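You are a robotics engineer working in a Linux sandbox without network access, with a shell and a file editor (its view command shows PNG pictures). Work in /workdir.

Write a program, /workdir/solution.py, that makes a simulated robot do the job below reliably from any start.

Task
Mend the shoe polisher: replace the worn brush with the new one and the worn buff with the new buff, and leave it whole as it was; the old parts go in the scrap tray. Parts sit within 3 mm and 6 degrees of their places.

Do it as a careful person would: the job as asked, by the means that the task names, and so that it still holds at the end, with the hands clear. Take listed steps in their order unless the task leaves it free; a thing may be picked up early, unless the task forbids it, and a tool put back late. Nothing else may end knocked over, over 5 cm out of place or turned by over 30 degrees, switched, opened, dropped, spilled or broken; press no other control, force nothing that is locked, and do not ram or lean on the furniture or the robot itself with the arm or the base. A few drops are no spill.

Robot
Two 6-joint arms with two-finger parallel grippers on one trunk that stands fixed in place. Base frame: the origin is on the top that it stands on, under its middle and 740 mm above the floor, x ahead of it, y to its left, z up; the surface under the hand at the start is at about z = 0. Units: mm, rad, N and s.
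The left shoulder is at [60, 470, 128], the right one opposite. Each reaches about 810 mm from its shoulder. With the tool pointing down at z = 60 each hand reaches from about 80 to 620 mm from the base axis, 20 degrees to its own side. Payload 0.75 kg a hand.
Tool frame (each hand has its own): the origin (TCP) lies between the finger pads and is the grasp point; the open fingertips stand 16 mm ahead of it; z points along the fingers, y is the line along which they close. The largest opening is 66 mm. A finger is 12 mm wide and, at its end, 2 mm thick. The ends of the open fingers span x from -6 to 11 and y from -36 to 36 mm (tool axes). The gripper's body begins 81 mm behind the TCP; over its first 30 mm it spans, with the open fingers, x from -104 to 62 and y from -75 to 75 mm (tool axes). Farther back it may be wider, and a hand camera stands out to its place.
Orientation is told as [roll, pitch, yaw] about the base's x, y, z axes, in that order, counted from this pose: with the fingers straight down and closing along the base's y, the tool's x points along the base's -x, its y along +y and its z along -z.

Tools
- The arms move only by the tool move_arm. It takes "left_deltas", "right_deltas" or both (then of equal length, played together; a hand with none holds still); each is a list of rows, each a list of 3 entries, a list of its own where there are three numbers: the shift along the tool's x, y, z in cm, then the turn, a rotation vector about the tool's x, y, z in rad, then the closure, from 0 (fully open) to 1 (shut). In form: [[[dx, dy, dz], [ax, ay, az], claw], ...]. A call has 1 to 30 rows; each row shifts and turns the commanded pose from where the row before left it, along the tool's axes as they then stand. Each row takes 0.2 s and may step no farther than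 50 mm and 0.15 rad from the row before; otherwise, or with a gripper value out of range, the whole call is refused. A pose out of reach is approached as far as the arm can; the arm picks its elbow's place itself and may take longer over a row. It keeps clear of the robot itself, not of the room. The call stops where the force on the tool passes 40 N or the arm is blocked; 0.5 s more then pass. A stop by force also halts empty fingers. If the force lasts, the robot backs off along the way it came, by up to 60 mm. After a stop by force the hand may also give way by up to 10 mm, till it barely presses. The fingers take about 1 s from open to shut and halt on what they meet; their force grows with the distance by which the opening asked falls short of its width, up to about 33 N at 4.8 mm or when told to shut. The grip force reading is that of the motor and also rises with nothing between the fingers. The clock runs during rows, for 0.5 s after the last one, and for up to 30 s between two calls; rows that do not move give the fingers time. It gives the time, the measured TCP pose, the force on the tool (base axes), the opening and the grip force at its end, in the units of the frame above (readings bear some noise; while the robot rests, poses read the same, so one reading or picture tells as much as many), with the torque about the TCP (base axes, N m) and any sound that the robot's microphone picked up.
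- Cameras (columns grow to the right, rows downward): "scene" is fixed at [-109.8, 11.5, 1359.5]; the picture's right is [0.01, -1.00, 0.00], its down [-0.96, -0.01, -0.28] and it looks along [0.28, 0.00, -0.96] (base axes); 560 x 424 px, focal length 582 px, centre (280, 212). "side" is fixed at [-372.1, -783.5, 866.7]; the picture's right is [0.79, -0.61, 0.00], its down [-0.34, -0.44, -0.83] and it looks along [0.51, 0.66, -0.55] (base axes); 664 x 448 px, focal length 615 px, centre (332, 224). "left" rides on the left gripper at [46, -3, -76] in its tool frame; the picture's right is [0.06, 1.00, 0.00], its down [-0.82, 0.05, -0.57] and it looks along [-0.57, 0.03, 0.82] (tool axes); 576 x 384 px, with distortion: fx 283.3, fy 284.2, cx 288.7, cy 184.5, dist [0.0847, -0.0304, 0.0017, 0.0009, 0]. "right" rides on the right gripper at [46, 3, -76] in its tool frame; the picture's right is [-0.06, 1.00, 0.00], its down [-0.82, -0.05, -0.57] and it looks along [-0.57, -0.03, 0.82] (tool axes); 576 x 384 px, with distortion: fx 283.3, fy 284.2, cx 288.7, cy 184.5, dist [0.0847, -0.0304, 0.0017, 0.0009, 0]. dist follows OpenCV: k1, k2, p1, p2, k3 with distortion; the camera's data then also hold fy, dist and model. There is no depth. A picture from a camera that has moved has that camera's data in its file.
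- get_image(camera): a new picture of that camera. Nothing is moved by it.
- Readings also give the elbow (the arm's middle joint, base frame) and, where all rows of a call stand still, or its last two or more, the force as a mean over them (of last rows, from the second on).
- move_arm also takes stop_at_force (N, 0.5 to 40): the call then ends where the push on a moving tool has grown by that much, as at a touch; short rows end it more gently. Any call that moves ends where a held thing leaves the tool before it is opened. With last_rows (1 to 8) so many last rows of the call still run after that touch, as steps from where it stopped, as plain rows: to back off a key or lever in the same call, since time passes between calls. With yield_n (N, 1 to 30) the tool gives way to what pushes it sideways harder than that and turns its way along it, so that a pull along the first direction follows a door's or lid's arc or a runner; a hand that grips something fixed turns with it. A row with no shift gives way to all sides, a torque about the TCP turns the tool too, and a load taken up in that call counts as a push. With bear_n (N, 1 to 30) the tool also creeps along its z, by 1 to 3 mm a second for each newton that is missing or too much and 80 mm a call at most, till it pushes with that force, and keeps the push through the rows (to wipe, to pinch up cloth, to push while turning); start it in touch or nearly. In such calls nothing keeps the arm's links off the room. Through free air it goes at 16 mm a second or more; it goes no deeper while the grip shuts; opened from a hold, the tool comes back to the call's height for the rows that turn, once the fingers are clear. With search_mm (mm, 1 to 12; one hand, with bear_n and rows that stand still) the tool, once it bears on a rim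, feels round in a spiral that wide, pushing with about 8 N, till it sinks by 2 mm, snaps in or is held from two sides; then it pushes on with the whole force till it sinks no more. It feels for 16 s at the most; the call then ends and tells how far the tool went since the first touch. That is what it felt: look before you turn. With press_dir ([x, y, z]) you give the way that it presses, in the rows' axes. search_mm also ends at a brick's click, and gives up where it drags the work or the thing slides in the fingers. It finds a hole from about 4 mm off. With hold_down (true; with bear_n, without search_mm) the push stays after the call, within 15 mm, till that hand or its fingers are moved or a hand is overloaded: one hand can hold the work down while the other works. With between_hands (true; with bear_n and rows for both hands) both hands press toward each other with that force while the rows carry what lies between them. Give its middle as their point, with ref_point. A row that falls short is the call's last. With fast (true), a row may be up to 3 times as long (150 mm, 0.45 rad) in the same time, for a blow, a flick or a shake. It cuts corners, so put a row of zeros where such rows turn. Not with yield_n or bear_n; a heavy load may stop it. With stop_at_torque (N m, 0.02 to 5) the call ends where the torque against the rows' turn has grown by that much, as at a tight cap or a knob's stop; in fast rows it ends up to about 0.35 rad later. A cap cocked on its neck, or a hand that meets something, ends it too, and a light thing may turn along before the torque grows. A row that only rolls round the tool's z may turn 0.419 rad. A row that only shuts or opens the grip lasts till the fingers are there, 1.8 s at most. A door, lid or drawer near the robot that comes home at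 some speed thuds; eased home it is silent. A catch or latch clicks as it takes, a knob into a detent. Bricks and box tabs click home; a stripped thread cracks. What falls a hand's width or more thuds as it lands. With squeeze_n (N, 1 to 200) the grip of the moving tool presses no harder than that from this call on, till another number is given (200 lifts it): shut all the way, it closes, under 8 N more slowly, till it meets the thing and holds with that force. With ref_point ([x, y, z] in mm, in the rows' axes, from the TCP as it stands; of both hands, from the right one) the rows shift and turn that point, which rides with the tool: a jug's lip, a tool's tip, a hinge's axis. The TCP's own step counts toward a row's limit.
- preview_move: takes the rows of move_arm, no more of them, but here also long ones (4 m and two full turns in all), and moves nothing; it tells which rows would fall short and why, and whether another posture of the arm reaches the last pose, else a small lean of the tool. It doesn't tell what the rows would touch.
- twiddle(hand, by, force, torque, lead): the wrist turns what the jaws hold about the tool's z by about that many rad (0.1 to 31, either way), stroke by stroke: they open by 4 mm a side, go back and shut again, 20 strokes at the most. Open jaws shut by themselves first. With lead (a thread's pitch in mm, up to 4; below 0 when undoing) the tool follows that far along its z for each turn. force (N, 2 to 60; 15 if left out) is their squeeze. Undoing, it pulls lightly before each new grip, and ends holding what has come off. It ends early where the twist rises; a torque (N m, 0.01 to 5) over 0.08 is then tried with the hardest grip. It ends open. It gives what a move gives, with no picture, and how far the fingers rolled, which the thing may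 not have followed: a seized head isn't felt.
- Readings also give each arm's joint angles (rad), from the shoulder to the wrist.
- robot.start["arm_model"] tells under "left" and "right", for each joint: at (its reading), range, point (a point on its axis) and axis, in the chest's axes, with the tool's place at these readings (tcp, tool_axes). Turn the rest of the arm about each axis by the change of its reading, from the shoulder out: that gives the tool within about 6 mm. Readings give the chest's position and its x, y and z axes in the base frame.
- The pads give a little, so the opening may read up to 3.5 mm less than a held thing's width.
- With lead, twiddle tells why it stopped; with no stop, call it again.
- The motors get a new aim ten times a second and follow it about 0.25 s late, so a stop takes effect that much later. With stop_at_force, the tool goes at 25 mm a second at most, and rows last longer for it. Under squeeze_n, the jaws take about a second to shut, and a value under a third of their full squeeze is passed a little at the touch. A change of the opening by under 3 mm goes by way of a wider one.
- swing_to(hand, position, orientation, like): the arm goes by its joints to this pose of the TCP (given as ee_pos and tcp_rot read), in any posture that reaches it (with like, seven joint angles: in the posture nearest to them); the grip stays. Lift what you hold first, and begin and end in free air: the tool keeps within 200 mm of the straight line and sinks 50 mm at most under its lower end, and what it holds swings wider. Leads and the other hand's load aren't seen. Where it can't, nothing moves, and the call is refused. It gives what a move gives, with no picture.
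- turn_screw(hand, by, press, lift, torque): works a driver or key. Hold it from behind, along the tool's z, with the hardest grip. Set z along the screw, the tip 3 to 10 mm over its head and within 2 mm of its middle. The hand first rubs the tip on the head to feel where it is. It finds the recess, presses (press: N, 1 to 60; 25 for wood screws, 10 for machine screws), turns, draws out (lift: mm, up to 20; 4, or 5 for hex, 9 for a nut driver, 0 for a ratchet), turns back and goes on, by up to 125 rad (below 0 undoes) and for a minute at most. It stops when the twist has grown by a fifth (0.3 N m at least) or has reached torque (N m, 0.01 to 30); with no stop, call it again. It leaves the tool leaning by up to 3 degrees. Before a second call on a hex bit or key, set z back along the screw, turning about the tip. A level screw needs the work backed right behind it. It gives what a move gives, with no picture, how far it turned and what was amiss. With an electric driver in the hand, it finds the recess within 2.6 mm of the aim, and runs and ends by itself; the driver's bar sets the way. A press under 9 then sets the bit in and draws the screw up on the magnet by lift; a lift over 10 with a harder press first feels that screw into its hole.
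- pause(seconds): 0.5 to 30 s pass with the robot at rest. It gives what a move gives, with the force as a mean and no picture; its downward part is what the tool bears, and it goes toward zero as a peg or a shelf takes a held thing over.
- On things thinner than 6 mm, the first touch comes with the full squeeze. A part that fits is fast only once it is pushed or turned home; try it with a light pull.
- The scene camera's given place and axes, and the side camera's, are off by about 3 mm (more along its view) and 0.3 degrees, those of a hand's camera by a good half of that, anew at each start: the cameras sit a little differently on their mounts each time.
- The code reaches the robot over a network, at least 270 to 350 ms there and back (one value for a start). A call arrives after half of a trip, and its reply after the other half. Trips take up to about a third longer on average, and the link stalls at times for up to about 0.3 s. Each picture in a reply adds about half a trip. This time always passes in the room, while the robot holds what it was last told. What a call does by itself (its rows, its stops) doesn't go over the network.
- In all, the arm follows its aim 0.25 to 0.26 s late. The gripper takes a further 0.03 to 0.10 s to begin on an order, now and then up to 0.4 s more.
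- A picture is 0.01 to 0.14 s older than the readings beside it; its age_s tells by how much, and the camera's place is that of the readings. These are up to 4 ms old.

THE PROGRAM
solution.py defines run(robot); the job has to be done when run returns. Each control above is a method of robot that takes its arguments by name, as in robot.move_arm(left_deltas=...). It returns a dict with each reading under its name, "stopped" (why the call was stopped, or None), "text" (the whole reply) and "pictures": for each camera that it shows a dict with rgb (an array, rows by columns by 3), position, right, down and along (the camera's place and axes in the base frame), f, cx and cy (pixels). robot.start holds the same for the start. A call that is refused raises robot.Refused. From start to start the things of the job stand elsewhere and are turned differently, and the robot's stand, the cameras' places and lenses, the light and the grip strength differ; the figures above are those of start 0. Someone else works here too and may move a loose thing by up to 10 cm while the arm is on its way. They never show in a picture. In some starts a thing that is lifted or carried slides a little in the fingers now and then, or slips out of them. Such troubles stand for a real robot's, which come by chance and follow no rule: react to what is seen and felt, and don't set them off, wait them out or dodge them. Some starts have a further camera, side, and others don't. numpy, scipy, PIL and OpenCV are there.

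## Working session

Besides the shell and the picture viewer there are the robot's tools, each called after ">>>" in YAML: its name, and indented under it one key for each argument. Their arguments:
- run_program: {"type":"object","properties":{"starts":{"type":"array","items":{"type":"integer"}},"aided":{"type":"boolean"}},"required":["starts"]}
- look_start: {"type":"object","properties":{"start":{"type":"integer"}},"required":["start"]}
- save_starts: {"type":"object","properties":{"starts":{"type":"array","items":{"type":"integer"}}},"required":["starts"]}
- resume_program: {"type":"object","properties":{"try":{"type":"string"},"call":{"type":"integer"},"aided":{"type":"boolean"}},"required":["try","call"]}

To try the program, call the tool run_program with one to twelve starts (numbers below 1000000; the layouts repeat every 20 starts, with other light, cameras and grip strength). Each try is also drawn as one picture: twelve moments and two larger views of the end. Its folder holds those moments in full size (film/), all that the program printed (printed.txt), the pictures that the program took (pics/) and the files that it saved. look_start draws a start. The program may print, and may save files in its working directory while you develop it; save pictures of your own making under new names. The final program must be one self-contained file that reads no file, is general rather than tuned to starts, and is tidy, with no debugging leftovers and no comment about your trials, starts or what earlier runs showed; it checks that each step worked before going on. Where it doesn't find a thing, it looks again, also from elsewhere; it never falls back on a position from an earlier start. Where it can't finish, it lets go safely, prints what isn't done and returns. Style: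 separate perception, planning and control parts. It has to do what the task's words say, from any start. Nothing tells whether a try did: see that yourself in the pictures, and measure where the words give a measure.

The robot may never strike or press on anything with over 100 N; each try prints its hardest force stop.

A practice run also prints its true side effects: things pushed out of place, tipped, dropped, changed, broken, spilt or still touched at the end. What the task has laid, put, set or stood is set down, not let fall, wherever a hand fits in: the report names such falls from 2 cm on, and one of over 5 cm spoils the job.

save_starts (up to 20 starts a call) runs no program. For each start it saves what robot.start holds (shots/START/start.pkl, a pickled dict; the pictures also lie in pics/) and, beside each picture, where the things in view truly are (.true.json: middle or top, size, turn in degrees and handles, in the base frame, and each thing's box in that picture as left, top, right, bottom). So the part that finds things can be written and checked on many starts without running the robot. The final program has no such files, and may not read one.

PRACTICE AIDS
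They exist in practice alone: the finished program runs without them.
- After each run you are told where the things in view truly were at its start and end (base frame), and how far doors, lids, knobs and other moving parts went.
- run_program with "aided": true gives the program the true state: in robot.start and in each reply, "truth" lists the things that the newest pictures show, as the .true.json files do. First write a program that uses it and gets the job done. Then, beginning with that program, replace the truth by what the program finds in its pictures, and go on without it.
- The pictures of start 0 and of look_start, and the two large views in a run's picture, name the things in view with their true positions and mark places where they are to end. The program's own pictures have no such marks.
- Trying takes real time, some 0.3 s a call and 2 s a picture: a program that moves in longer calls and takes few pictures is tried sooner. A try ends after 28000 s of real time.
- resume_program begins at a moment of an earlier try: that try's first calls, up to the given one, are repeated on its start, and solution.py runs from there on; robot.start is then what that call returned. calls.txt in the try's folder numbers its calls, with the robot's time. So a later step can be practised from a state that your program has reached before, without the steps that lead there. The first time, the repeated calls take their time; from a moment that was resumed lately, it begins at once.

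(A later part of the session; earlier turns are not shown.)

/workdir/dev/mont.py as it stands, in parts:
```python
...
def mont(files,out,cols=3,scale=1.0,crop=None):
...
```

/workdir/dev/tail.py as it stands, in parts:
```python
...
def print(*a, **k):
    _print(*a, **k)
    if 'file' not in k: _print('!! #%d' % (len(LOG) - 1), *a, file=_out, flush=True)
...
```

>>> run_program:
  starts: [263452,880713,35634,592875,171496,748937,306158,929079,454560,67281,815902,390443]

```text
start 263452: the program ran to its end; ended at 659 s after 302 calls; force stops 0; side effects: none; picture: runs/049_start263452/film.png
truly, at the start (base frame, mm): new brush middle [468.0, 196.0, 63.0], turned -25.0 degrees; shaft spacer middle [285.0, 20.0, 95.0], turned 90.0 degrees; new buff middle [332.0, -442.0, 63.0], turned 25.0 degrees; shaft spacer middle [285.0, -270.0, 95.0], turned -90.0 degrees; end cap middle [285.0, 40.0, 95.0], turned 90.0 degrees; end cap middle [285.0, -290.0, 95.0], turned 90.0 degrees; worn brush middle [285.0, -6.0, 95.0], turned 90.0 degrees; worn buff middle [285.0, -244.0, 95.0], turned -90.0 degrees; scrap tray top [455.0, -125.0, 4.0], turned -90.0 degrees; long air tube middle [460.0, 465.0, 70.0], turned -90.0 degrees; shoe nozzle middle [351.0, 465.0, 43.0], turned -90.0 degrees; shoe nozzle middle [351.0, 385.0, 43.0], turned -90.0 degrees; short air tube middle [460.0, 385.0, 45.0], turned -90.0 degrees; scent cartridge middle [245.0, 465.0, 20.0], turned -90.0 degrees; timer knob middle [245.0, 385.0, 9.0], turned -90.0 degrees; shoe dryer base middle [350.0, 695.0, 38.0], turned -90.0 degrees
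truly, at the end (base frame, mm): new brush middle [285.0, -6.0, 95.0], turned 0.0 degrees; shaft spacer middle [285.0, 19.0, 95.0], turned 1.0 degrees; new buff middle [285.0, -244.0, 95.0], turned -180.0 degrees; shaft spacer middle [285.0, -270.0, 95.0], turned 179.0 degrees; end cap middle [285.0, 40.0, 95.0], turned 180.0 degrees; end cap middle [285.0, -290.0, 95.0], turned 0.0 degrees; worn brush middle [457.0, -61.0, 22.0], turned 72.0 degrees; worn buff middle [458.0, -196.0, 22.0], turned 67.0 degrees; scrap tray top [455.0, -125.0, 4.0], turned -90.0 degrees; shoe nozzle middle [351.0, 465.0, 43.0], turned -90.0 degrees; shoe nozzle middle [351.0, 385.0, 43.0], turned -90.0 degrees; long air tube middle [460.0, 465.0, 70.0], turned -90.0 degrees; scent cartridge middle [245.0, 465.0, 20.0], turned -90.0 degrees; wheel cradle middle [332.0, -442.0, 13.0], turned -65.0 degrees; timer knob middle [245.0, 385.0, 9.0], turned -90.0 degrees; short air tube middle [460.0, 385.0, 45.0], turned -90.0 degrees

start 880713: the program ran to its end; ended at 718 s after 321 calls; force stops 0; side effects: none; picture: runs/049_start880713/film.png
truly, at the start (base frame, mm): new brush middle [262.0, 226.0, 63.0], turned 19.0 degrees; shaft spacer middle [235.0, 70.0, 95.0], turned 90.0 degrees; new buff middle [322.0, -363.0, 63.0], turned 38.0 degrees; shaft spacer middle [235.0, -220.0, 95.0], turned -90.0 degrees; end cap middle [235.0, 90.0, 95.0], turned 90.0 degrees; end cap middle [235.0, -240.0, 95.0], turned 90.0 degrees; worn brush middle [235.0, 44.0, 95.0], turned 90.0 degrees; worn buff middle [235.0, -194.0, 95.0], turned -90.0 degrees; scrap tray top [405.0, -75.0, 4.0], turned -90.0 degrees; wheel cradle middle [262.0, 226.0, 13.0], turned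 -71.0 degrees; scrap tray middle [405.0, -75.0, 15.0], turned -90.0 degrees; wheel cradle middle [322.0, -363.0, 13.0], turned -52.0 degrees; leaflet middle [591.0, -128.0, 133.0], turned -91.0 degrees; shoe nozzle middle [301.0, 435.0, 43.0], turned -90.0 degrees
truly, at the end (base frame, mm): new brush middle [235.0, 44.0, 95.0], turned 180.0 degrees; shaft spacer middle [235.0, 70.0, 95.0], turned -180.0 degrees; new buff middle [235.0, -194.0, 95.0], turned 180.0 degrees; shaft spacer middle [235.0, -220.0, 95.0], turned 180.0 degrees; end cap middle [235.0, 90.0, 95.0], turned 180.0 degrees; end cap middle [235.0, -240.0, 95.0], turned 180.0 degrees; worn brush middle [411.0, -3.0, 22.0], turned 89.0 degrees; worn buff middle [405.0, -140.0, 22.0], turned 89.0 degrees; scrap tray top [405.0, -75.0, 4.0], turned -90.0 degrees; shoe nozzle middle [301.0, 435.0, 43.0], turned -90.0 degrees; shoe nozzle middle [301.0, 515.0, 43.0], turned -90.0 degrees; long air tube middle [410.0, 515.0, 70.0], turned -90.0 degrees; short air tube middle [410.0, 435.0, 45.0], turned -90.0 degrees; wheel cradle middle [322.0, -363.0, 13.0], turned -52.0 degrees; timer knob middle [195.0, 435.0, 9.0], turned -90.0 degrees; wheel cradle middle [262.0, 226.0, 13.0], turned -71.0 degrees
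Trying again: the buff spacer slipped out of the fingers.

start 35634: the program ran to its end; ended at 643 s after 296 calls; force stops 0; side effects: none; picture: runs/049_start35634/film.png
truly, at the start (base frame, mm): new brush middle [398.0, 375.0, 63.0], turned -35.0 degrees; shaft spacer middle [285.0, 170.0, 95.0], turned 90.0 degrees; new buff middle [323.0, -285.0, 63.0], turned -7.0 degrees; shaft spacer middle [285.0, -120.0, 95.0], turned -90.0 degrees; end cap middle [285.0, 190.0, 95.0], turned 90.0 degrees; end cap middle [285.0, -140.0, 95.0], turned 90.0 degrees; worn brush middle [285.0, 144.0, 95.0], turned 90.0 degrees; worn buff middle [285.0, -94.0, 95.0], turned -90.0 degrees; scrap tray top [425.0, 75.0, 4.0], turned 97.0 degrees; wheel cradle middle [398.0, 375.0, 13.0], turned -125.0 degrees; scrap tray middle [425.0, 75.0, 15.0], turned 97.0 degrees; wheel cradle middle [323.0, -285.0, 13.0], turned -97.0 degrees; shoe nozzle middle [351.0, 535.0, 43.0], turned -90.0 degrees; leaflet middle [638.0, 54.0, 133.0], turned -88.0 degrees; timer knob middle [245.0, 535.0, 9.0], turned -90.0 degrees; short air tube middle [460.0, 535.0, 45.0], turned -90.0 degrees
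truly, at the end (base frame, mm): new brush middle [285.0, 144.0, 95.0], turned 0.0 degrees; shaft spacer middle [285.0, 170.0, 95.0], turned 178.0 degrees; new buff middle [285.0, -94.0, 95.0], turned 180.0 degrees; shaft spacer middle [285.0, -119.0, 95.0], turned 0.0 degrees; end cap middle [285.0, 190.0, 95.0], turned -180.0 degrees; end cap middle [285.0, -140.0, 95.0], turned 0.0 degrees; worn brush middle [419.0, 129.0, 22.0], turned 98.0 degrees; worn buff middle [438.0, 5.0, 22.0], turned 75.0 degrees; scrap tray top [425.0, 75.0, 4.0], turned 97.0 degrees; shoe nozzle middle [351.0, 535.0, 43.0], turned -90.0 degrees; timer knob middle [245.0, 535.0, 9.0], turned -90.0 degrees; shoe nozzle middle [351.0, 615.0, 43.0], turned -90.0 degrees; wheel cradle middle [398.0, 375.0, 13.0], turned -125.0 degrees; short air tube middle [460.0, 535.0, 45.0], turned -90.0 degrees; wheel cradle middle [323.0, -285.0, 13.0], turned -96.0 degrees; scent cartridge middle [245.0, 615.0, 20.0], turned -90.0 degrees

start 592875: the program ran to its end; ended at 694 s after 313 calls; force stops 0; side effects: none; picture: runs/049_start592875/film.png
truly, at the start (base frame, mm): new brush middle [363.0, 271.0, 63.0], turned -9.0 degrees; shaft spacer middle [285.0, 120.0, 95.0], turned 90.0 degrees; new buff middle [279.0, -252.0, 63.0], turned 15.0 degrees; shaft spacer middle [285.0, -170.0, 95.0], turned -90.0 degrees; end cap middle [285.0, 140.0, 95.0], turned 90.0 degrees; end cap middle [285.0, -190.0, 95.0], turned 90.0 degrees; worn brush middle [285.0, 94.0, 95.0], turned 90.0 degrees; worn buff middle [285.0, -144.0, 95.0], turned -90.0 degrees; scrap tray top [433.0, 54.0, 4.0], turned -83.0 degrees; wheel cradle middle [279.0, -252.0, 13.0], turned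 -75.0 degrees; wheel cradle middle [363.0, 271.0, 13.0], turned -99.0 degrees; scrap tray middle [433.0, 54.0, 15.0], turned -83.0 degrees; leaflet middle [632.0, -6.0, 133.0], turned -91.0 degrees; shoe nozzle middle [351.0, 485.0, 43.0], turned -90.0 degrees
truly, at the end (base frame, mm): new brush middle [285.0, 94.0, 95.0], turned 180.0 degrees; shaft spacer middle [285.0, 119.0, 95.0], turned 180.0 degrees; new buff middle [285.0, -144.0, 95.0], turned -180.0 degrees; shaft spacer middle [285.0, -169.0, 95.0], turned 0.0 degrees; end cap middle [285.0, 140.0, 95.0], turned 180.0 degrees; end cap middle [285.0, -190.0, 95.0], turned 0.0 degrees; worn brush middle [443.0, 0.0, 22.0], turned 97.0 degrees; worn buff middle [427.0, 116.0, 22.0], turned 98.0 degrees; scrap tray top [433.0, 54.0, 4.0], turned -83.0 degrees; shoe nozzle middle [351.0, 485.0, 43.0], turned -90.0 degrees; shoe nozzle middle [351.0, 565.0, 43.0], turned -90.0 degrees; timer knob middle [245.0, 485.0, 9.0], turned -90.0 degrees; scent cartridge middle [245.0, 565.0, 20.0], turned -90.0 degrees; short air tube middle [460.0, 485.0, 45.0], turned -90.0 degrees; long air tube middle [460.0, 565.0, 70.0], turned -90.0 degrees; wheel cradle middle [280.0, -287.0, 13.0], turned -75.0 degrees

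start 171496: the program ran to its end; ended at 686 s after 318 calls; force stops 0; side effects: none; picture: runs/049_start171496/film.png
truly, at the start (base frame, mm): new brush middle [398.0, 387.0, 63.0], turned 23.0 degrees; shaft spacer middle [285.0, 170.0, 95.0], turned 90.0 degrees; new buff middle [311.0, -206.0, 63.0], turned 14.0 degrees; shaft spacer middle [285.0, -120.0, 95.0], turned -90.0 degrees; end cap middle [285.0, 190.0, 95.0], turned 90.0 degrees; end cap middle [285.0, -140.0, 95.0], turned 90.0 degrees; worn brush middle [285.0, 144.0, 95.0], turned 90.0 degrees; worn buff middle [285.0, -94.0, 95.0], turned -90.0 degrees; scrap tray top [455.0, 25.0, 4.0], turned -90.0 degrees; wheel cradle middle [311.0, -206.0, 13.0], turned -76.0 degrees; scrap tray middle [455.0, 25.0, 15.0], turned -90.0 degrees; wheel cradle middle [398.0, 387.0, 13.0], turned -67.0 degrees; shoe nozzle middle [351.0, 535.0, 43.0], turned -90.0 degrees; leaflet middle [640.0, 27.0, 133.0], turned -92.0 degrees; timer knob middle [245.0, 535.0, 9.0], turned -90.0 degrees
truly, at the end (base frame, mm): new brush middle [285.0, 144.0, 95.0], turned 0.0 degrees; shaft spacer middle [285.0, 171.0, 95.0], turned -180.0 degrees; new buff middle [285.0, -94.0, 95.0], turned 180.0 degrees; shaft spacer middle [285.0, -119.0, 95.0], turned 0.0 degrees; end cap middle [285.0, 190.0, 95.0], turned -180.0 degrees; end cap middle [285.0, -140.0, 95.0], turned 0.0 degrees; worn brush middle [456.0, 102.0, 22.0], turned 90.0 degrees; worn buff middle [457.0, -39.0, 22.0], turned 90.0 degrees; scrap tray top [455.0, 25.0, 4.0], turned -90.0 degrees; shoe nozzle middle [351.0, 535.0, 43.0], turned -90.0 degrees; timer knob middle [245.0, 535.0, 9.0], turned -90.0 degrees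; shoe nozzle middle [351.0, 615.0, 43.0], turned -90.0 degrees; wheel cradle middle [398.0, 387.0, 13.0], turned -67.0 degrees; short air tube middle [460.0, 535.0, 45.0], turned -90.0 degrees; scent cartridge middle [245.0, 615.0, 20.0], turned -90.0 degrees; long air tube middle [460.0, 615.0, 70.0], turned -90.0 degrees

start 748937: the program ran to its end; ended at 638 s after 288 calls; force stops 0; side effects: none; picture: runs/049_start748937/film.png
truly, at the start (base frame, mm): new brush middle [501.0, 280.0, 63.0], turned -36.0 degrees; shaft spacer middle [285.0, 120.0, 95.0], turned 90.0 degrees; new buff middle [303.0, -309.0, 63.0], turned 19.0 degrees; shaft spacer middle [285.0, -170.0, 95.0], turned -90.0 degrees; end cap middle [285.0, 140.0, 95.0], turned 90.0 degrees; end cap middle [285.0, -190.0, 95.0], turned 90.0 degrees; worn brush middle [285.0, 94.0, 95.0], turned 90.0 degrees; worn buff middle [285.0, -144.0, 95.0], turned -90.0 degrees; scrap tray top [455.0, -25.0, 4.0], turned -90.0 degrees; wheel cradle middle [304.0, -309.0, 13.0], turned -71.0 degrees; scrap tray middle [455.0, -25.0, 15.0], turned -90.0 degrees; wheel cradle middle [501.0, 280.0, 13.0], turned -126.0 degrees; leaflet middle [642.0, -19.0, 133.0], turned -89.0 degrees
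truly, at the end (base frame, mm): new brush middle [285.0, 94.0, 95.0], turned 0.0 degrees; shaft spacer middle [285.0, 119.0, 95.0], turned 180.0 degrees; new buff middle [285.0, -144.0, 95.0], turned 180.0 degrees; shaft spacer middle [285.0, -169.0, 95.0], turned 0.0 degrees; end cap middle [285.0, 140.0, 95.0], turned 180.0 degrees; end cap middle [285.0, -190.0, 95.0], turned 180.0 degrees; worn brush middle [457.0, 43.0, 22.0], turned 92.0 degrees; worn buff middle [459.0, -88.0, 22.0], turned 90.0 degrees; scrap tray top [455.0, -25.0, 4.0], turned -90.0 degrees; shoe nozzle middle [351.0, 485.0, 43.0], turned -90.0 degrees; timer knob middle [245.0, 485.0, 9.0], turned -90.0 degrees; short air tube middle [460.0, 485.0, 45.0], turned -90.0 degrees; wheel cradle middle [304.0, -309.0, 13.0], turned -71.0 degrees; wheel cradle middle [501.0, 280.0, 13.0], turned -126.0 degrees

start 306158: the program ran to its end; ended at 699 s after 313 calls; force stops 0; side effects: none; picture: runs/049_start306158/film.png
truly, at the start (base frame, mm): new brush middle [258.0, 146.0, 63.0], turned 2.0 degrees; shaft spacer middle [235.0, 70.0, 95.0], turned 90.0 degrees; new buff middle [295.0, -421.0, 63.0], turned -4.0 degrees; shaft spacer middle [235.0, -220.0, 95.0], turned -90.0 degrees; end cap middle [235.0, 90.0, 95.0], turned 90.0 degrees; end cap middle [235.0, -240.0, 95.0], turned 90.0 degrees; worn brush middle [235.0, 44.0, 95.0], turned 90.0 degrees; worn buff middle [235.0, -194.0, 95.0], turned -90.0 degrees; scrap tray top [405.0, -75.0, 4.0], turned -90.0 degrees; wheel cradle middle [258.0, 146.0, 13.0], turned -88.0 degrees; wheel cradle middle [295.0, -421.0, 13.0], turned -94.0 degrees; scrap tray middle [405.0, -75.0, 15.0], turned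 -90.0 degrees; leaflet middle [587.0, -83.0, 133.0], turned -90.0 degrees; shoe nozzle middle [301.0, 435.0, 43.0], turned -90.0 degrees
truly, at the end (base frame, mm): new brush middle [235.0, 44.0, 95.0], turned 0.0 degrees; shaft spacer middle [235.0, 69.0, 95.0], turned -180.0 degrees; new buff middle [235.0, -194.0, 95.0], turned -180.0 degrees; shaft spacer middle [235.0, -219.0, 95.0], turned 0.0 degrees; end cap middle [235.0, 90.0, 95.0], turned 180.0 degrees; end cap middle [235.0, -240.0, 95.0], turned 180.0 degrees; worn brush middle [406.0, 0.0, 22.0], turned 90.0 degrees; worn buff middle [407.0, -140.0, 22.0], turned 89.0 degrees; scrap tray top [405.0, -75.0, 4.0], turned -90.0 degrees; short air tube middle [410.0, 435.0, 45.0], turned -90.0 degrees; wheel cradle middle [295.0, -421.0, 13.0], turned -94.0 degrees; wheel cradle middle [256.0, 178.0, 13.0], turned -88.0 degrees
Trying again: the buff spacer slipped out of the fingers.

start 929079: the program ran to its end; ended at 691 s after 313 calls; force stops 0; side effects: none; picture: runs/049_start929079/film.png
truly, at the start (base frame, mm): new brush middle [346.0, 264.0, 63.0], turned 37.0 degrees; shaft spacer middle [285.0, 70.0, 95.0], turned 90.0 degrees; new buff middle [307.0, -325.0, 63.0], turned 23.0 degrees; shaft spacer middle [285.0, -220.0, 95.0], turned -90.0 degrees; end cap middle [285.0, 90.0, 95.0], turned 90.0 degrees; end cap middle [285.0, -240.0, 95.0], turned 90.0 degrees; worn brush middle [285.0, 44.0, 95.0], turned 90.0 degrees; worn buff middle [285.0, -194.0, 95.0], turned -90.0 degrees; scrap tray top [430.0, 10.0, 4.0], turned 102.0 degrees; wheel cradle middle [307.0, -325.0, 13.0], turned -67.0 degrees; scrap tray middle [430.0, 10.0, 15.0],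 turned 102.0 degrees; wheel cradle middle [346.0, 264.0, 13.0], turned -53.0 degrees; leaflet middle [634.0, -75.0, 133.0], turned -90.0 degrees; shoe nozzle middle [351.0, 435.0, 43.0], turned -90.0 degrees
truly, at the end (base frame, mm): new brush middle [285.0, 44.0, 95.0], turned 180.0 degrees; shaft spacer middle [285.0, 69.0, 95.0], turned 0.0 degrees; new buff middle [285.0, -194.0, 95.0], turned 0.0 degrees; shaft spacer middle [285.0, -219.0, 95.0], turned 180.0 degrees; end cap middle [285.0, 90.0, 95.0], turned 180.0 degrees; end cap middle [285.0, -240.0, 95.0], turned 180.0 degrees; worn brush middle [445.0, -54.0, 22.0], turned 103.0 degrees; worn buff middle [421.0, 60.0, 22.0], turned 101.0 degrees; scrap tray top [430.0, 10.0, 4.0], turned 102.0 degrees; shoe nozzle middle [351.0, 435.0, 43.0], turned -90.0 degrees; shoe nozzle middle [351.0, 515.0, 43.0], turned -90.0 degrees; long air tube middle [460.0, 515.0, 70.0], turned -90.0 degrees; scent cartridge middle [245.0, 515.0, 20.0], turned -90.0 degrees; timer knob middle [245.0, 435.0, 9.0], turned -90.0 degrees; short air tube middle [460.0, 435.0, 45.0], turned -90.0 degrees; wheel cradle middle [312.0, -333.0, 13.0], turned -67.0 degrees
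Trying again: the buff spacer slipped out of the fingers.

start 454560: the program ran to its end; ended at 651 s after 295 calls; force stops 0; side effects: none; picture: runs/049_start454560/film.png
truly, at the start (base frame, mm): new brush middle [403.0, 326.0, 63.0], turned 5.0 degrees; shaft spacer middle [235.0, 170.0, 95.0], turned 90.0 degrees; new buff middle [274.0, -289.0, 63.0], turned 31.0 degrees; shaft spacer middle [235.0, -120.0, 95.0], turned -90.0 degrees; end cap middle [235.0, 190.0, 95.0], turned 90.0 degrees; end cap middle [235.0, -140.0, 95.0], turned 90.0 degrees; worn brush middle [235.0, 144.0, 95.0], turned 90.0 degrees; worn buff middle [235.0, -94.0, 95.0], turned -90.0 degrees; scrap tray top [405.0, 25.0, 4.0], turned -90.0 degrees; wheel cradle middle [403.0, 326.0, 13.0], turned -85.0 degrees; scrap tray middle [405.0, 25.0, 15.0], turned -90.0 degrees; wheel cradle middle [274.0, -289.0, 13.0], turned -59.0 degrees; leaflet middle [584.0, 25.0, 133.0], turned -90.0 degrees; shoe nozzle middle [301.0, 535.0, 43.0], turned -90.0 degrees; short air tube middle [410.0, 535.0, 45.0], turned -90.0 degrees
truly, at the end (base frame, mm): new brush middle [235.0, 144.0, 95.0], turned -180.0 degrees; shaft spacer middle [235.0, 169.0, 95.0], turned 0.0 degrees; new buff middle [235.0, -94.0, 95.0], turned -180.0 degrees; shaft spacer middle [235.0, -119.0, 95.0], turned 0.0 degrees; end cap middle [235.0, 190.0, 95.0], turned 180.0 degrees; end cap middle [235.0, -140.0, 95.0], turned 0.0 degrees; worn brush middle [407.0, 98.0, 22.0], turned 91.0 degrees; worn buff middle [407.0, -38.0, 22.0], turned 90.0 degrees; scrap tray top [405.0, 25.0, 4.0], turned -90.0 degrees; shoe nozzle middle [301.0, 535.0, 43.0], turned -90.0 degrees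; short air tube middle [410.0, 535.0, 45.0], turned -90.0 degrees; shoe nozzle middle [301.0, 615.0, 43.0], turned -90.0 degrees; long air tube middle [410.0, 615.0, 70.0], turned -90.0 degrees; wheel cradle middle [274.0, -289.0, 13.0], turned -59.0 degrees; timer knob middle [195.0, 535.0, 9.0], turned -90.0 degrees; wheel cradle middle [403.0, 326.0, 13.0], turned -85.0 degrees

start 67281: the program ran to its end; ended at 678 s after 303 calls; force stops 0; side effects: none; picture: runs/049_start67281/film.png
truly, at the start (base frame, mm): new brush middle [387.0, 355.0, 63.0], turned -18.0 degrees; shaft spacer middle [285.0, 170.0, 95.0], turned 90.0 degrees; new buff middle [498.0, -277.0, 63.0], turned -14.0 degrees; shaft spacer middle [285.0, -120.0, 95.0], turned -90.0 degrees; end cap middle [285.0, 190.0, 95.0], turned 90.0 degrees; end cap middle [285.0, -140.0, 95.0], turned 90.0 degrees; worn brush middle [285.0, 144.0, 95.0], turned 90.0 degrees; worn buff middle [285.0, -94.0, 95.0], turned -90.0 degrees; scrap tray top [455.0, 25.0, 4.0], turned -90.0 degrees; wheel cradle middle [387.0, 355.0, 13.0], turned -108.0 degrees; scrap tray middle [455.0, 25.0, 15.0], turned -90.0 degrees; wheel cradle middle [498.0, -277.0, 13.0], turned -104.0 degrees; leaflet middle [638.0, 62.0, 133.0], turned -90.0 degrees; shoe nozzle middle [351.0, 535.0, 43.0], turned -90.0 degrees
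truly, at the end (base frame, mm): new brush middle [285.0, 144.0, 95.0], turned 180.0 degrees; shaft spacer middle [285.0, 169.0, 95.0], turned 180.0 degrees; new buff middle [285.0, -94.0, 95.0], turned 180.0 degrees; shaft spacer middle [285.0, -120.0, 95.0], turned 0.0 degrees; end cap middle [285.0, 190.0, 95.0], turned -3.0 degrees; end cap middle [285.0, -140.0, 95.0], turned 0.0 degrees; worn brush middle [458.0, 95.0, 22.0], turned 90.0 degrees; worn buff middle [459.0, -47.0, 22.0], turned 90.0 degrees; scrap tray top [455.0, 25.0, 4.0], turned -90.0 degrees; shoe nozzle middle [351.0, 535.0, 43.0], turned -90.0 degrees; shoe nozzle middle [351.0, 615.0, 43.0], turned -90.0 degrees; timer knob middle [245.0, 535.0, 9.0], turned -90.0 degrees; wheel cradle middle [387.0, 355.0, 13.0], turned -109.0 degrees; short air tube middle [460.0, 535.0, 45.0], turned -90.0 degrees; long air tube middle [460.0, 615.0, 70.0], turned -90.0 degrees; scent cartridge middle [245.0, 615.0, 20.0], turned -90.0 degrees

start 815902: the program ran to its end; ended at 618 s after 288 calls; force stops 0; side effects: none; picture: runs/049_start815902/film.png
truly, at the start (base frame, mm): new brush middle [349.0, 215.0, 63.0], turned -23.0 degrees; shaft spacer middle [235.0, 120.0, 95.0], turned 90.0 degrees; new buff middle [355.0, -244.0, 63.0], turned -13.0 degrees; shaft spacer middle [235.0, -170.0, 95.0], turned -90.0 degrees; end cap middle [235.0, 140.0, 95.0], turned 90.0 degrees; end cap middle [235.0, -190.0, 95.0], turned 90.0 degrees; worn brush middle [235.0, 94.0, 95.0], turned 90.0 degrees; worn buff middle [235.0, -144.0, 95.0], turned -90.0 degrees; scrap tray top [405.0, -25.0, 4.0], turned -90.0 degrees; wheel cradle middle [355.0, -244.0, 13.0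], turned -103.0 degrees; wheel cradle middle [349.0, 215.0, 13.0], turned -113.0 degrees; scrap tray middle [405.0, -25.0, 15.0], turned -90.0 degrees; leaflet middle [586.0, -39.0, 133.0], turned -90.0 degrees
truly, at the end (base frame, mm): new brush middle [235.0, 94.0, 95.0], turned 0.0 degrees; shaft spacer middle [235.0, 119.0, 95.0], turned 0.0 degrees; new buff middle [235.0, -144.0, 95.0], turned 180.0 degrees; shaft spacer middle [235.0, -169.0, 95.0], turned 180.0 degrees; end cap middle [235.0, 140.0, 95.0], turned 180.0 degrees; end cap middle [235.0, -190.0, 95.0], turned 0.0 degrees; worn brush middle [405.0, -89.0, 22.0], turned 90.0 degrees; worn buff middle [407.0, 33.0, 22.0], turned 89.0 degrees; scrap tray top [405.0, -25.0, 4.0], turned -90.0 degrees; shoe nozzle middle [301.0, 485.0, 43.0], turned -90.0 degrees; shoe nozzle middle [301.0, 565.0, 43.0], turned -90.0 degrees; short air tube middle [410.0, 485.0, 45.0], turned -90.0 degrees; long air tube middle [410.0, 565.0, 70.0], turned -90.0 degrees; timer knob middle [195.0, 485.0, 9.0], turned -90.0 degrees; scent cartridge middle [195.0, 565.0, 20.0], turned -90.0 degrees; wheel cradle middle [355.0, -244.0, 13.0], turned -103.0 degrees

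start 390443: the program ran to its end; ended at 686 s after 307 calls; force stops 0; side effects: none; picture: runs/049_start390443/film.png
truly, at the start (base frame, mm): new brush middle [225.0, 252.0, 63.0], turned 40.0 degrees; shaft spacer middle [235.0, 70.0, 95.0], turned 90.0 degrees; new buff middle [315.0, -390.0, 63.0], turned 37.0 degrees; shaft spacer middle [235.0, -220.0, 95.0], turned -90.0 degrees; end cap middle [235.0, 90.0, 95.0], turned 90.0 degrees; end cap middle [235.0, -240.0, 95.0], turned 90.0 degrees; worn brush middle [235.0, 44.0, 95.0], turned 90.0 degrees; worn buff middle [235.0, -194.0, 95.0], turned -90.0 degrees; scrap tray top [405.0, -75.0, 4.0], turned -90.0 degrees; long air tube middle [410.0, 515.0, 70.0], turned -90.0 degrees; short air tube middle [410.0, 435.0, 45.0], turned -90.0 degrees; shoe nozzle middle [301.0, 435.0, 43.0], turned -90.0 degrees; shoe nozzle middle [301.0, 515.0, 43.0], turned -90.0 degrees; scent cartridge middle [195.0, 515.0, 20.0], turned -90.0 degrees; scrap tray middle [405.0, -75.0, 15.0], turned -90.0 degrees; wheel cradle middle [315.0, -390.0, 13.0], turned -53.0 degrees
truly, at the end (base frame, mm): new brush middle [235.0, 44.0, 95.0], turned -180.0 degrees; shaft spacer middle [235.0, 69.0, 95.0], turned 0.0 degrees; new buff middle [235.0, -194.0, 95.0], turned 180.0 degrees; shaft spacer middle [235.0, -219.0, 95.0], turned 0.0 degrees; end cap middle [235.0, 90.0, 95.0], turned 180.0 degrees; end cap middle [235.0, -240.0, 95.0], turned 1.0 degrees; worn brush middle [407.0, -9.0, 22.0], turned 91.0 degrees; worn buff middle [409.0, -151.0, 22.0], turned 90.0 degrees; scrap tray top [405.0, -75.0, 4.0], turned -90.0 degrees; shoe nozzle middle [301.0, 435.0, 43.0], turned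 -90.0 degrees; shoe nozzle middle [301.0, 515.0, 43.0], turned -90.0 degrees; long air tube middle [410.0, 515.0, 70.0], turned -90.0 degrees; short air tube middle [410.0, 435.0, 45.0], turned -90.0 degrees; wheel cradle middle [315.0, -390.0, 13.0], turned -53.0 degrees; scent cartridge middle [195.0, 515.0, 20.0], turned -90.0 degrees; timer knob middle [195.0, 435.0, 9.0], turned -90.0 degrees
```

```bash
cd /workdir; ls runs/049_start929079 runs/049_start929079/film; cat runs/049_start929079/printed.txt; head -3 runs/049_start929079/calls.txt | cut -c1-300; grep -n -i "left the tool\|leaves\|slip\|thud" runs/049_start{929079,880713,306158}/calls.txt | cut -c1-300
```

```text
runs/049_start929079:
calls.txt
film
film.png
pics
printed.txt
solution.py

runs/049_start929079/film:
00_0s.png
01_36s.png
02_71s.png
03_111s.png
04_150s.png
05_216s.png
06_247s.png
07_349s.png
08_416s.png
09_529s.png
10_602s.png
11_691s.png
Trying again: the buff spacer slipped out of the fingers.
1 4.3 s move_arm
2 8.1 s move_arm
3 8.4 s get_image
```

View /workdir/runs/049_start929079/film.png

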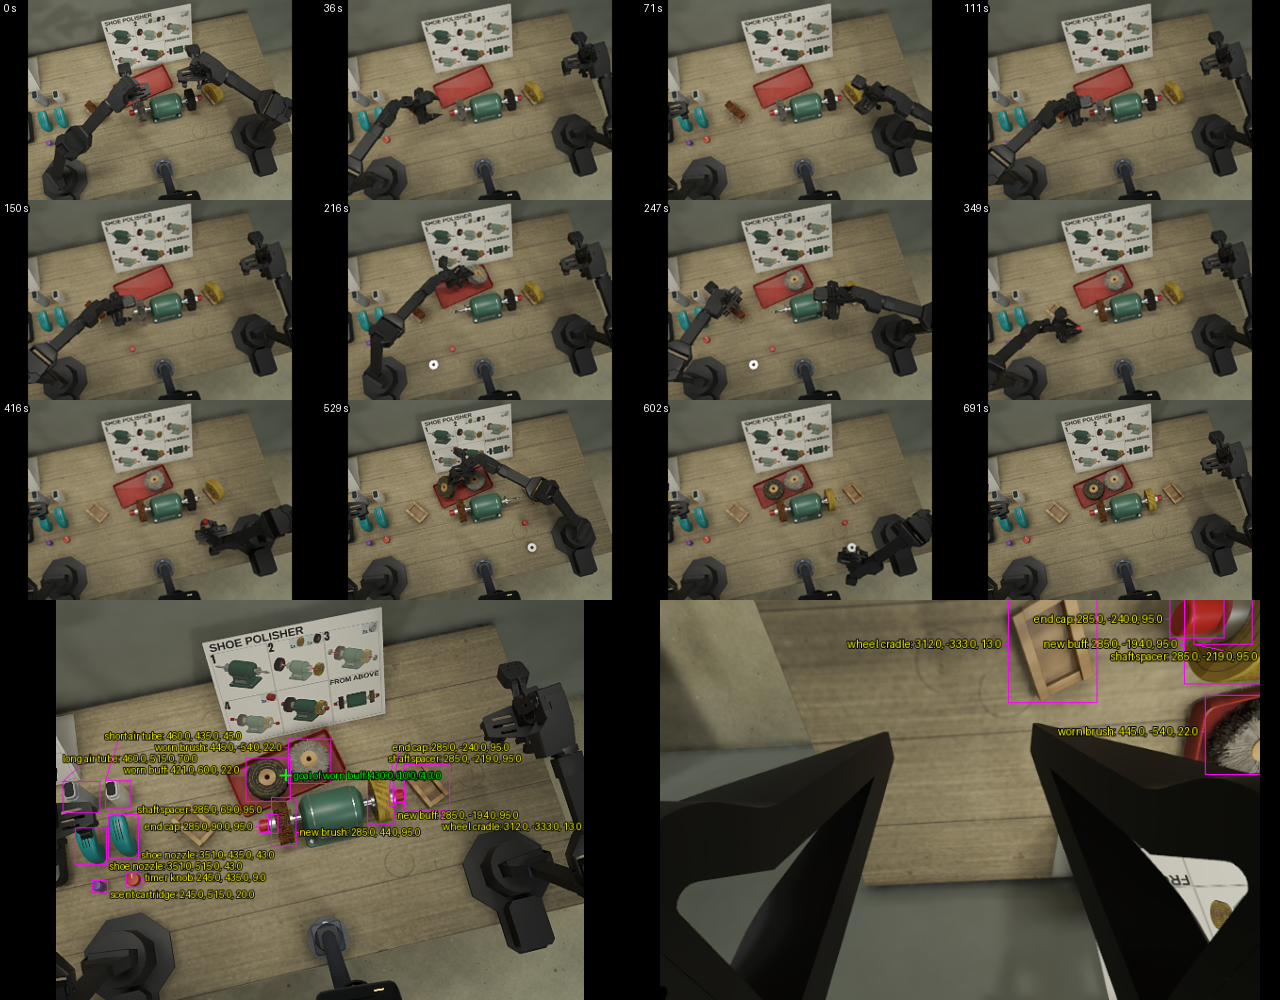

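```bash
cd /workdir && for s in 929079 880713 306158; do echo "== $s"; ls runs/049_start$s/pics | grep png | tr '\n' ' '; echo; done; cat dev/mont.py | head -20
```

```text
== 929079
000_left.png 000_right.png 000_scene.png 000_side.png 004_scene.png 007_left.png 009_left.png 012_left.png 014_left.png 017_left.png 019_left.png 022_left.png 024_left.png 028_right.png 031_right.png 033_right.png 036_right.png 038_right.png 041_right.png 044_right.png 046_right.png 049_right.png 055_scene.png 059_left.png 069_left.png 075_left.png 079_left.png 089_left.png 094_left.png 095_scene.png 110_scene.png 120_left.png 121_scene.png 125_left.png 133_right.png 142_left.png 147_left.png 155_left.png 167_left.png 172_left.png 182_left.png 193_left.png 196_scene.png 199_right.png 211_right.png 218_right.png 224_right.png 228_right.png 240_right.png 243_right.png 245_right.png 252_right.png 258_right.png 259_scene.png 271_scene.png 278_right.png 279_scene.png 283_right.png 292_left.png 301_right.png 305_right.png 315_right.png 327_right.png 331_right.png 341_right.png 354_right.png 
== 880713
000_left.png 000_right.png 000_scene.png 000_side.png 004_scene.png 007_left.png 009_left.png 012_left.png 014_left.png 017_left.png 019_left.png 022_left.png 025_left.png 029_right.png 032_right.png 034_right.png 038_right.png 040_right.png 043_right.png 046_right.png 048_right.png 051_right.png 056_scene.png 060_left.png 072_left.png 078_left.png 082_left.png 092_left.png 097_left.png 098_scene.png 115_scene.png 125_left.png 126_scene.png 130_left.png 140_right.png 149_left.png 154_left.png 163_left.png 174_left.png 178_left.png 190_left.png 200_left.png 203_scene.png 206_right.png 219_right.png 224_right.png 229_right.png 241_right.png 246_right.png 247_scene.png 260_scene.png 268_right.png 269_scene.png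 273_right.png 284_left.png 297_right.png 303_right.png 313_right.png 315_right.png 317_right.png 327_right.png 336_right.png 340_right.png 351_right.png 364_right.png 
== 306158
000_left.png 000_right.png 000_scene.png 000_side.png 004_scene.png 007_left.png 009_left.png 012_left.png 014_left.png 017_left.png 019_left.png 022_left.png 024_left.png 029_right.png 032_right.png 034_right.png 037_right.png 039_right.png 042_right.png 045_right.png 047_right.png 050_right.png 056_scene.png 060_left.png 072_left.png 082_left.png 087_left.png 091_left.png 105_left.png 110_left.png 111_scene.png 124_scene.png 134_left.png 135_scene.png 139_left.png 148_right.png 156_left.png 161_left.png 171_left.png 179_left.png 183_left.png 191_left.png 207_left.png 209_scene.png 212_right.png 221_right.png 226_right.png 230_right.png 242_right.png 248_right.png 249_scene.png 262_scene.png 270_right.png 271_scene.png 275_right.png 283_left.png 292_right.png 297_right.png 307_right.png 310_right.png 312_right.png 314_right.png 323_right.png 330_right.png 334_right.png 344_right.png 355_right.png 
import sys
from PIL import Image, ImageDraw
def mont(files,out,cols=3,scale=1.0,crop=None):
    ims=[Image.open(f).convert('RGB') for f in files]
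    if crop: ims=[i.crop(crop) for i in ims]
    ims=[i.resize((int(i.width*scale),int(i.height*scale)),Image.LANCZOS) for i in ims]
    W=max(i.width for i in ims);H=max(i.height for i in ims); cols=min(cols,len(ims)); rows=(len(ims)+cols-1)//cols
    m=Image.new('RGB',(W*cols,H*rows))
    for k,(i,f) in enumerate(zip(ims,files)):
        ImageDraw.Draw(i).text((2,2),f.split('/')[-1][:-4],fill=(255,255,0)); m.paste(i,((k%cols)*W,(k//cols)*H))
    m.save(out)
if __name__=='__main__':
    mont(sys.argv[3:],'/workdir/v/a.png',int(sys.argv[1]),float(sys.argv[2]))
```

```bash
cd /workdir && python3 - <<'EOF'
import sys; sys.path.insert(0,'dev')
from mont import mont
f=lambda s,*n:[f'runs/049_start{s}/pics/{x}.png' for x in n]
mont(f(929079,'199_right','211_right','228_right','240_right')+f(929079,'243_right','245_right')+f(880713,'313_right','315_right')+f(880713,'317_right')+f(306158,'307_right','310_right','312_right'),'v/a.png',4,0.62)
EOF
python3 - <<'EOF'
import json
for s,ns in ((929079,(228,240,243,245)),(880713,(303,313,315,317)),(306158,(297,307,310,312,314))):
    for n in ns:
        j=json.load(open(f'/workdir/runs/049_start{s}/pics/{n}_right.json')); print(s,n,[round(x) for x in j['position']],[round(x,2) for x in j['along']])
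EOF
sed -n '198,226p' runs/049_start929079/calls.txt | tr '\n' ';'
```

```text
929079 228 [283, -329, 179] [-0.03, 0.87, -0.49]
929079 240 [73, -266, 253] [0.07, 0.62, -0.78]
929079 243 [40, -289, 138] [-0.1, 0.79, -0.61]
929079 245 [1, -190, 151] [-0.03, 0.03, -1.0]
880713 303 [102, -292, 136] [0.09, 0.05, -0.99]
880713 313 [85, -399, 250] [0.36, 0.54, -0.76]
880713 315 [110, -358, 151] [0.38, 0.55, -0.74]
880713 317 [124, -305, 143] [-0.07, 0.13, -0.99]
306158 297 [131, -306, 146] [-0.07, 0.09, -0.99]
306158 307 [85, -408, 250] [0.34, 0.53, -0.78]
306158 310 [350, -337, 141] [-0.54, 0.78, -0.3]
306158 312 [181, -344, 170] [0.61, 0.52, -0.59]
306158 314 [315, -273, 144] [-0.13, 0.01, -0.99]
198 437.9 s move_arm;199 439.9 s move_arm;200 442.5 s move_arm;201 451.5 s move_arm;202 453.8 s move_arm;203 455.8 s move_arm;204 462.3 s move_arm;205 462.6 s get_image;206 468.1 s move_arm;207 468.4 s get_image;208 475.4 s move_arm;209 475.7 s get_image;210 477.3 s move_arm;211 479.9 s move_arm;212 481.3 s move_arm;213 483.4 s move_arm;214 484.8 s move_arm;215 486.9 s move_arm;216 487.1 s get_image;217 489.5 s move_arm;218 491.6 s move_arm;219 493.2 s move_arm;220 494.6 s move_arm;221 494.9 s get_image;222 495.5 s get_image;223 497.0 s move_arm;224 503.5 s move_arm;225 504.9 s move_arm;226 506.0 s move_arm;
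```

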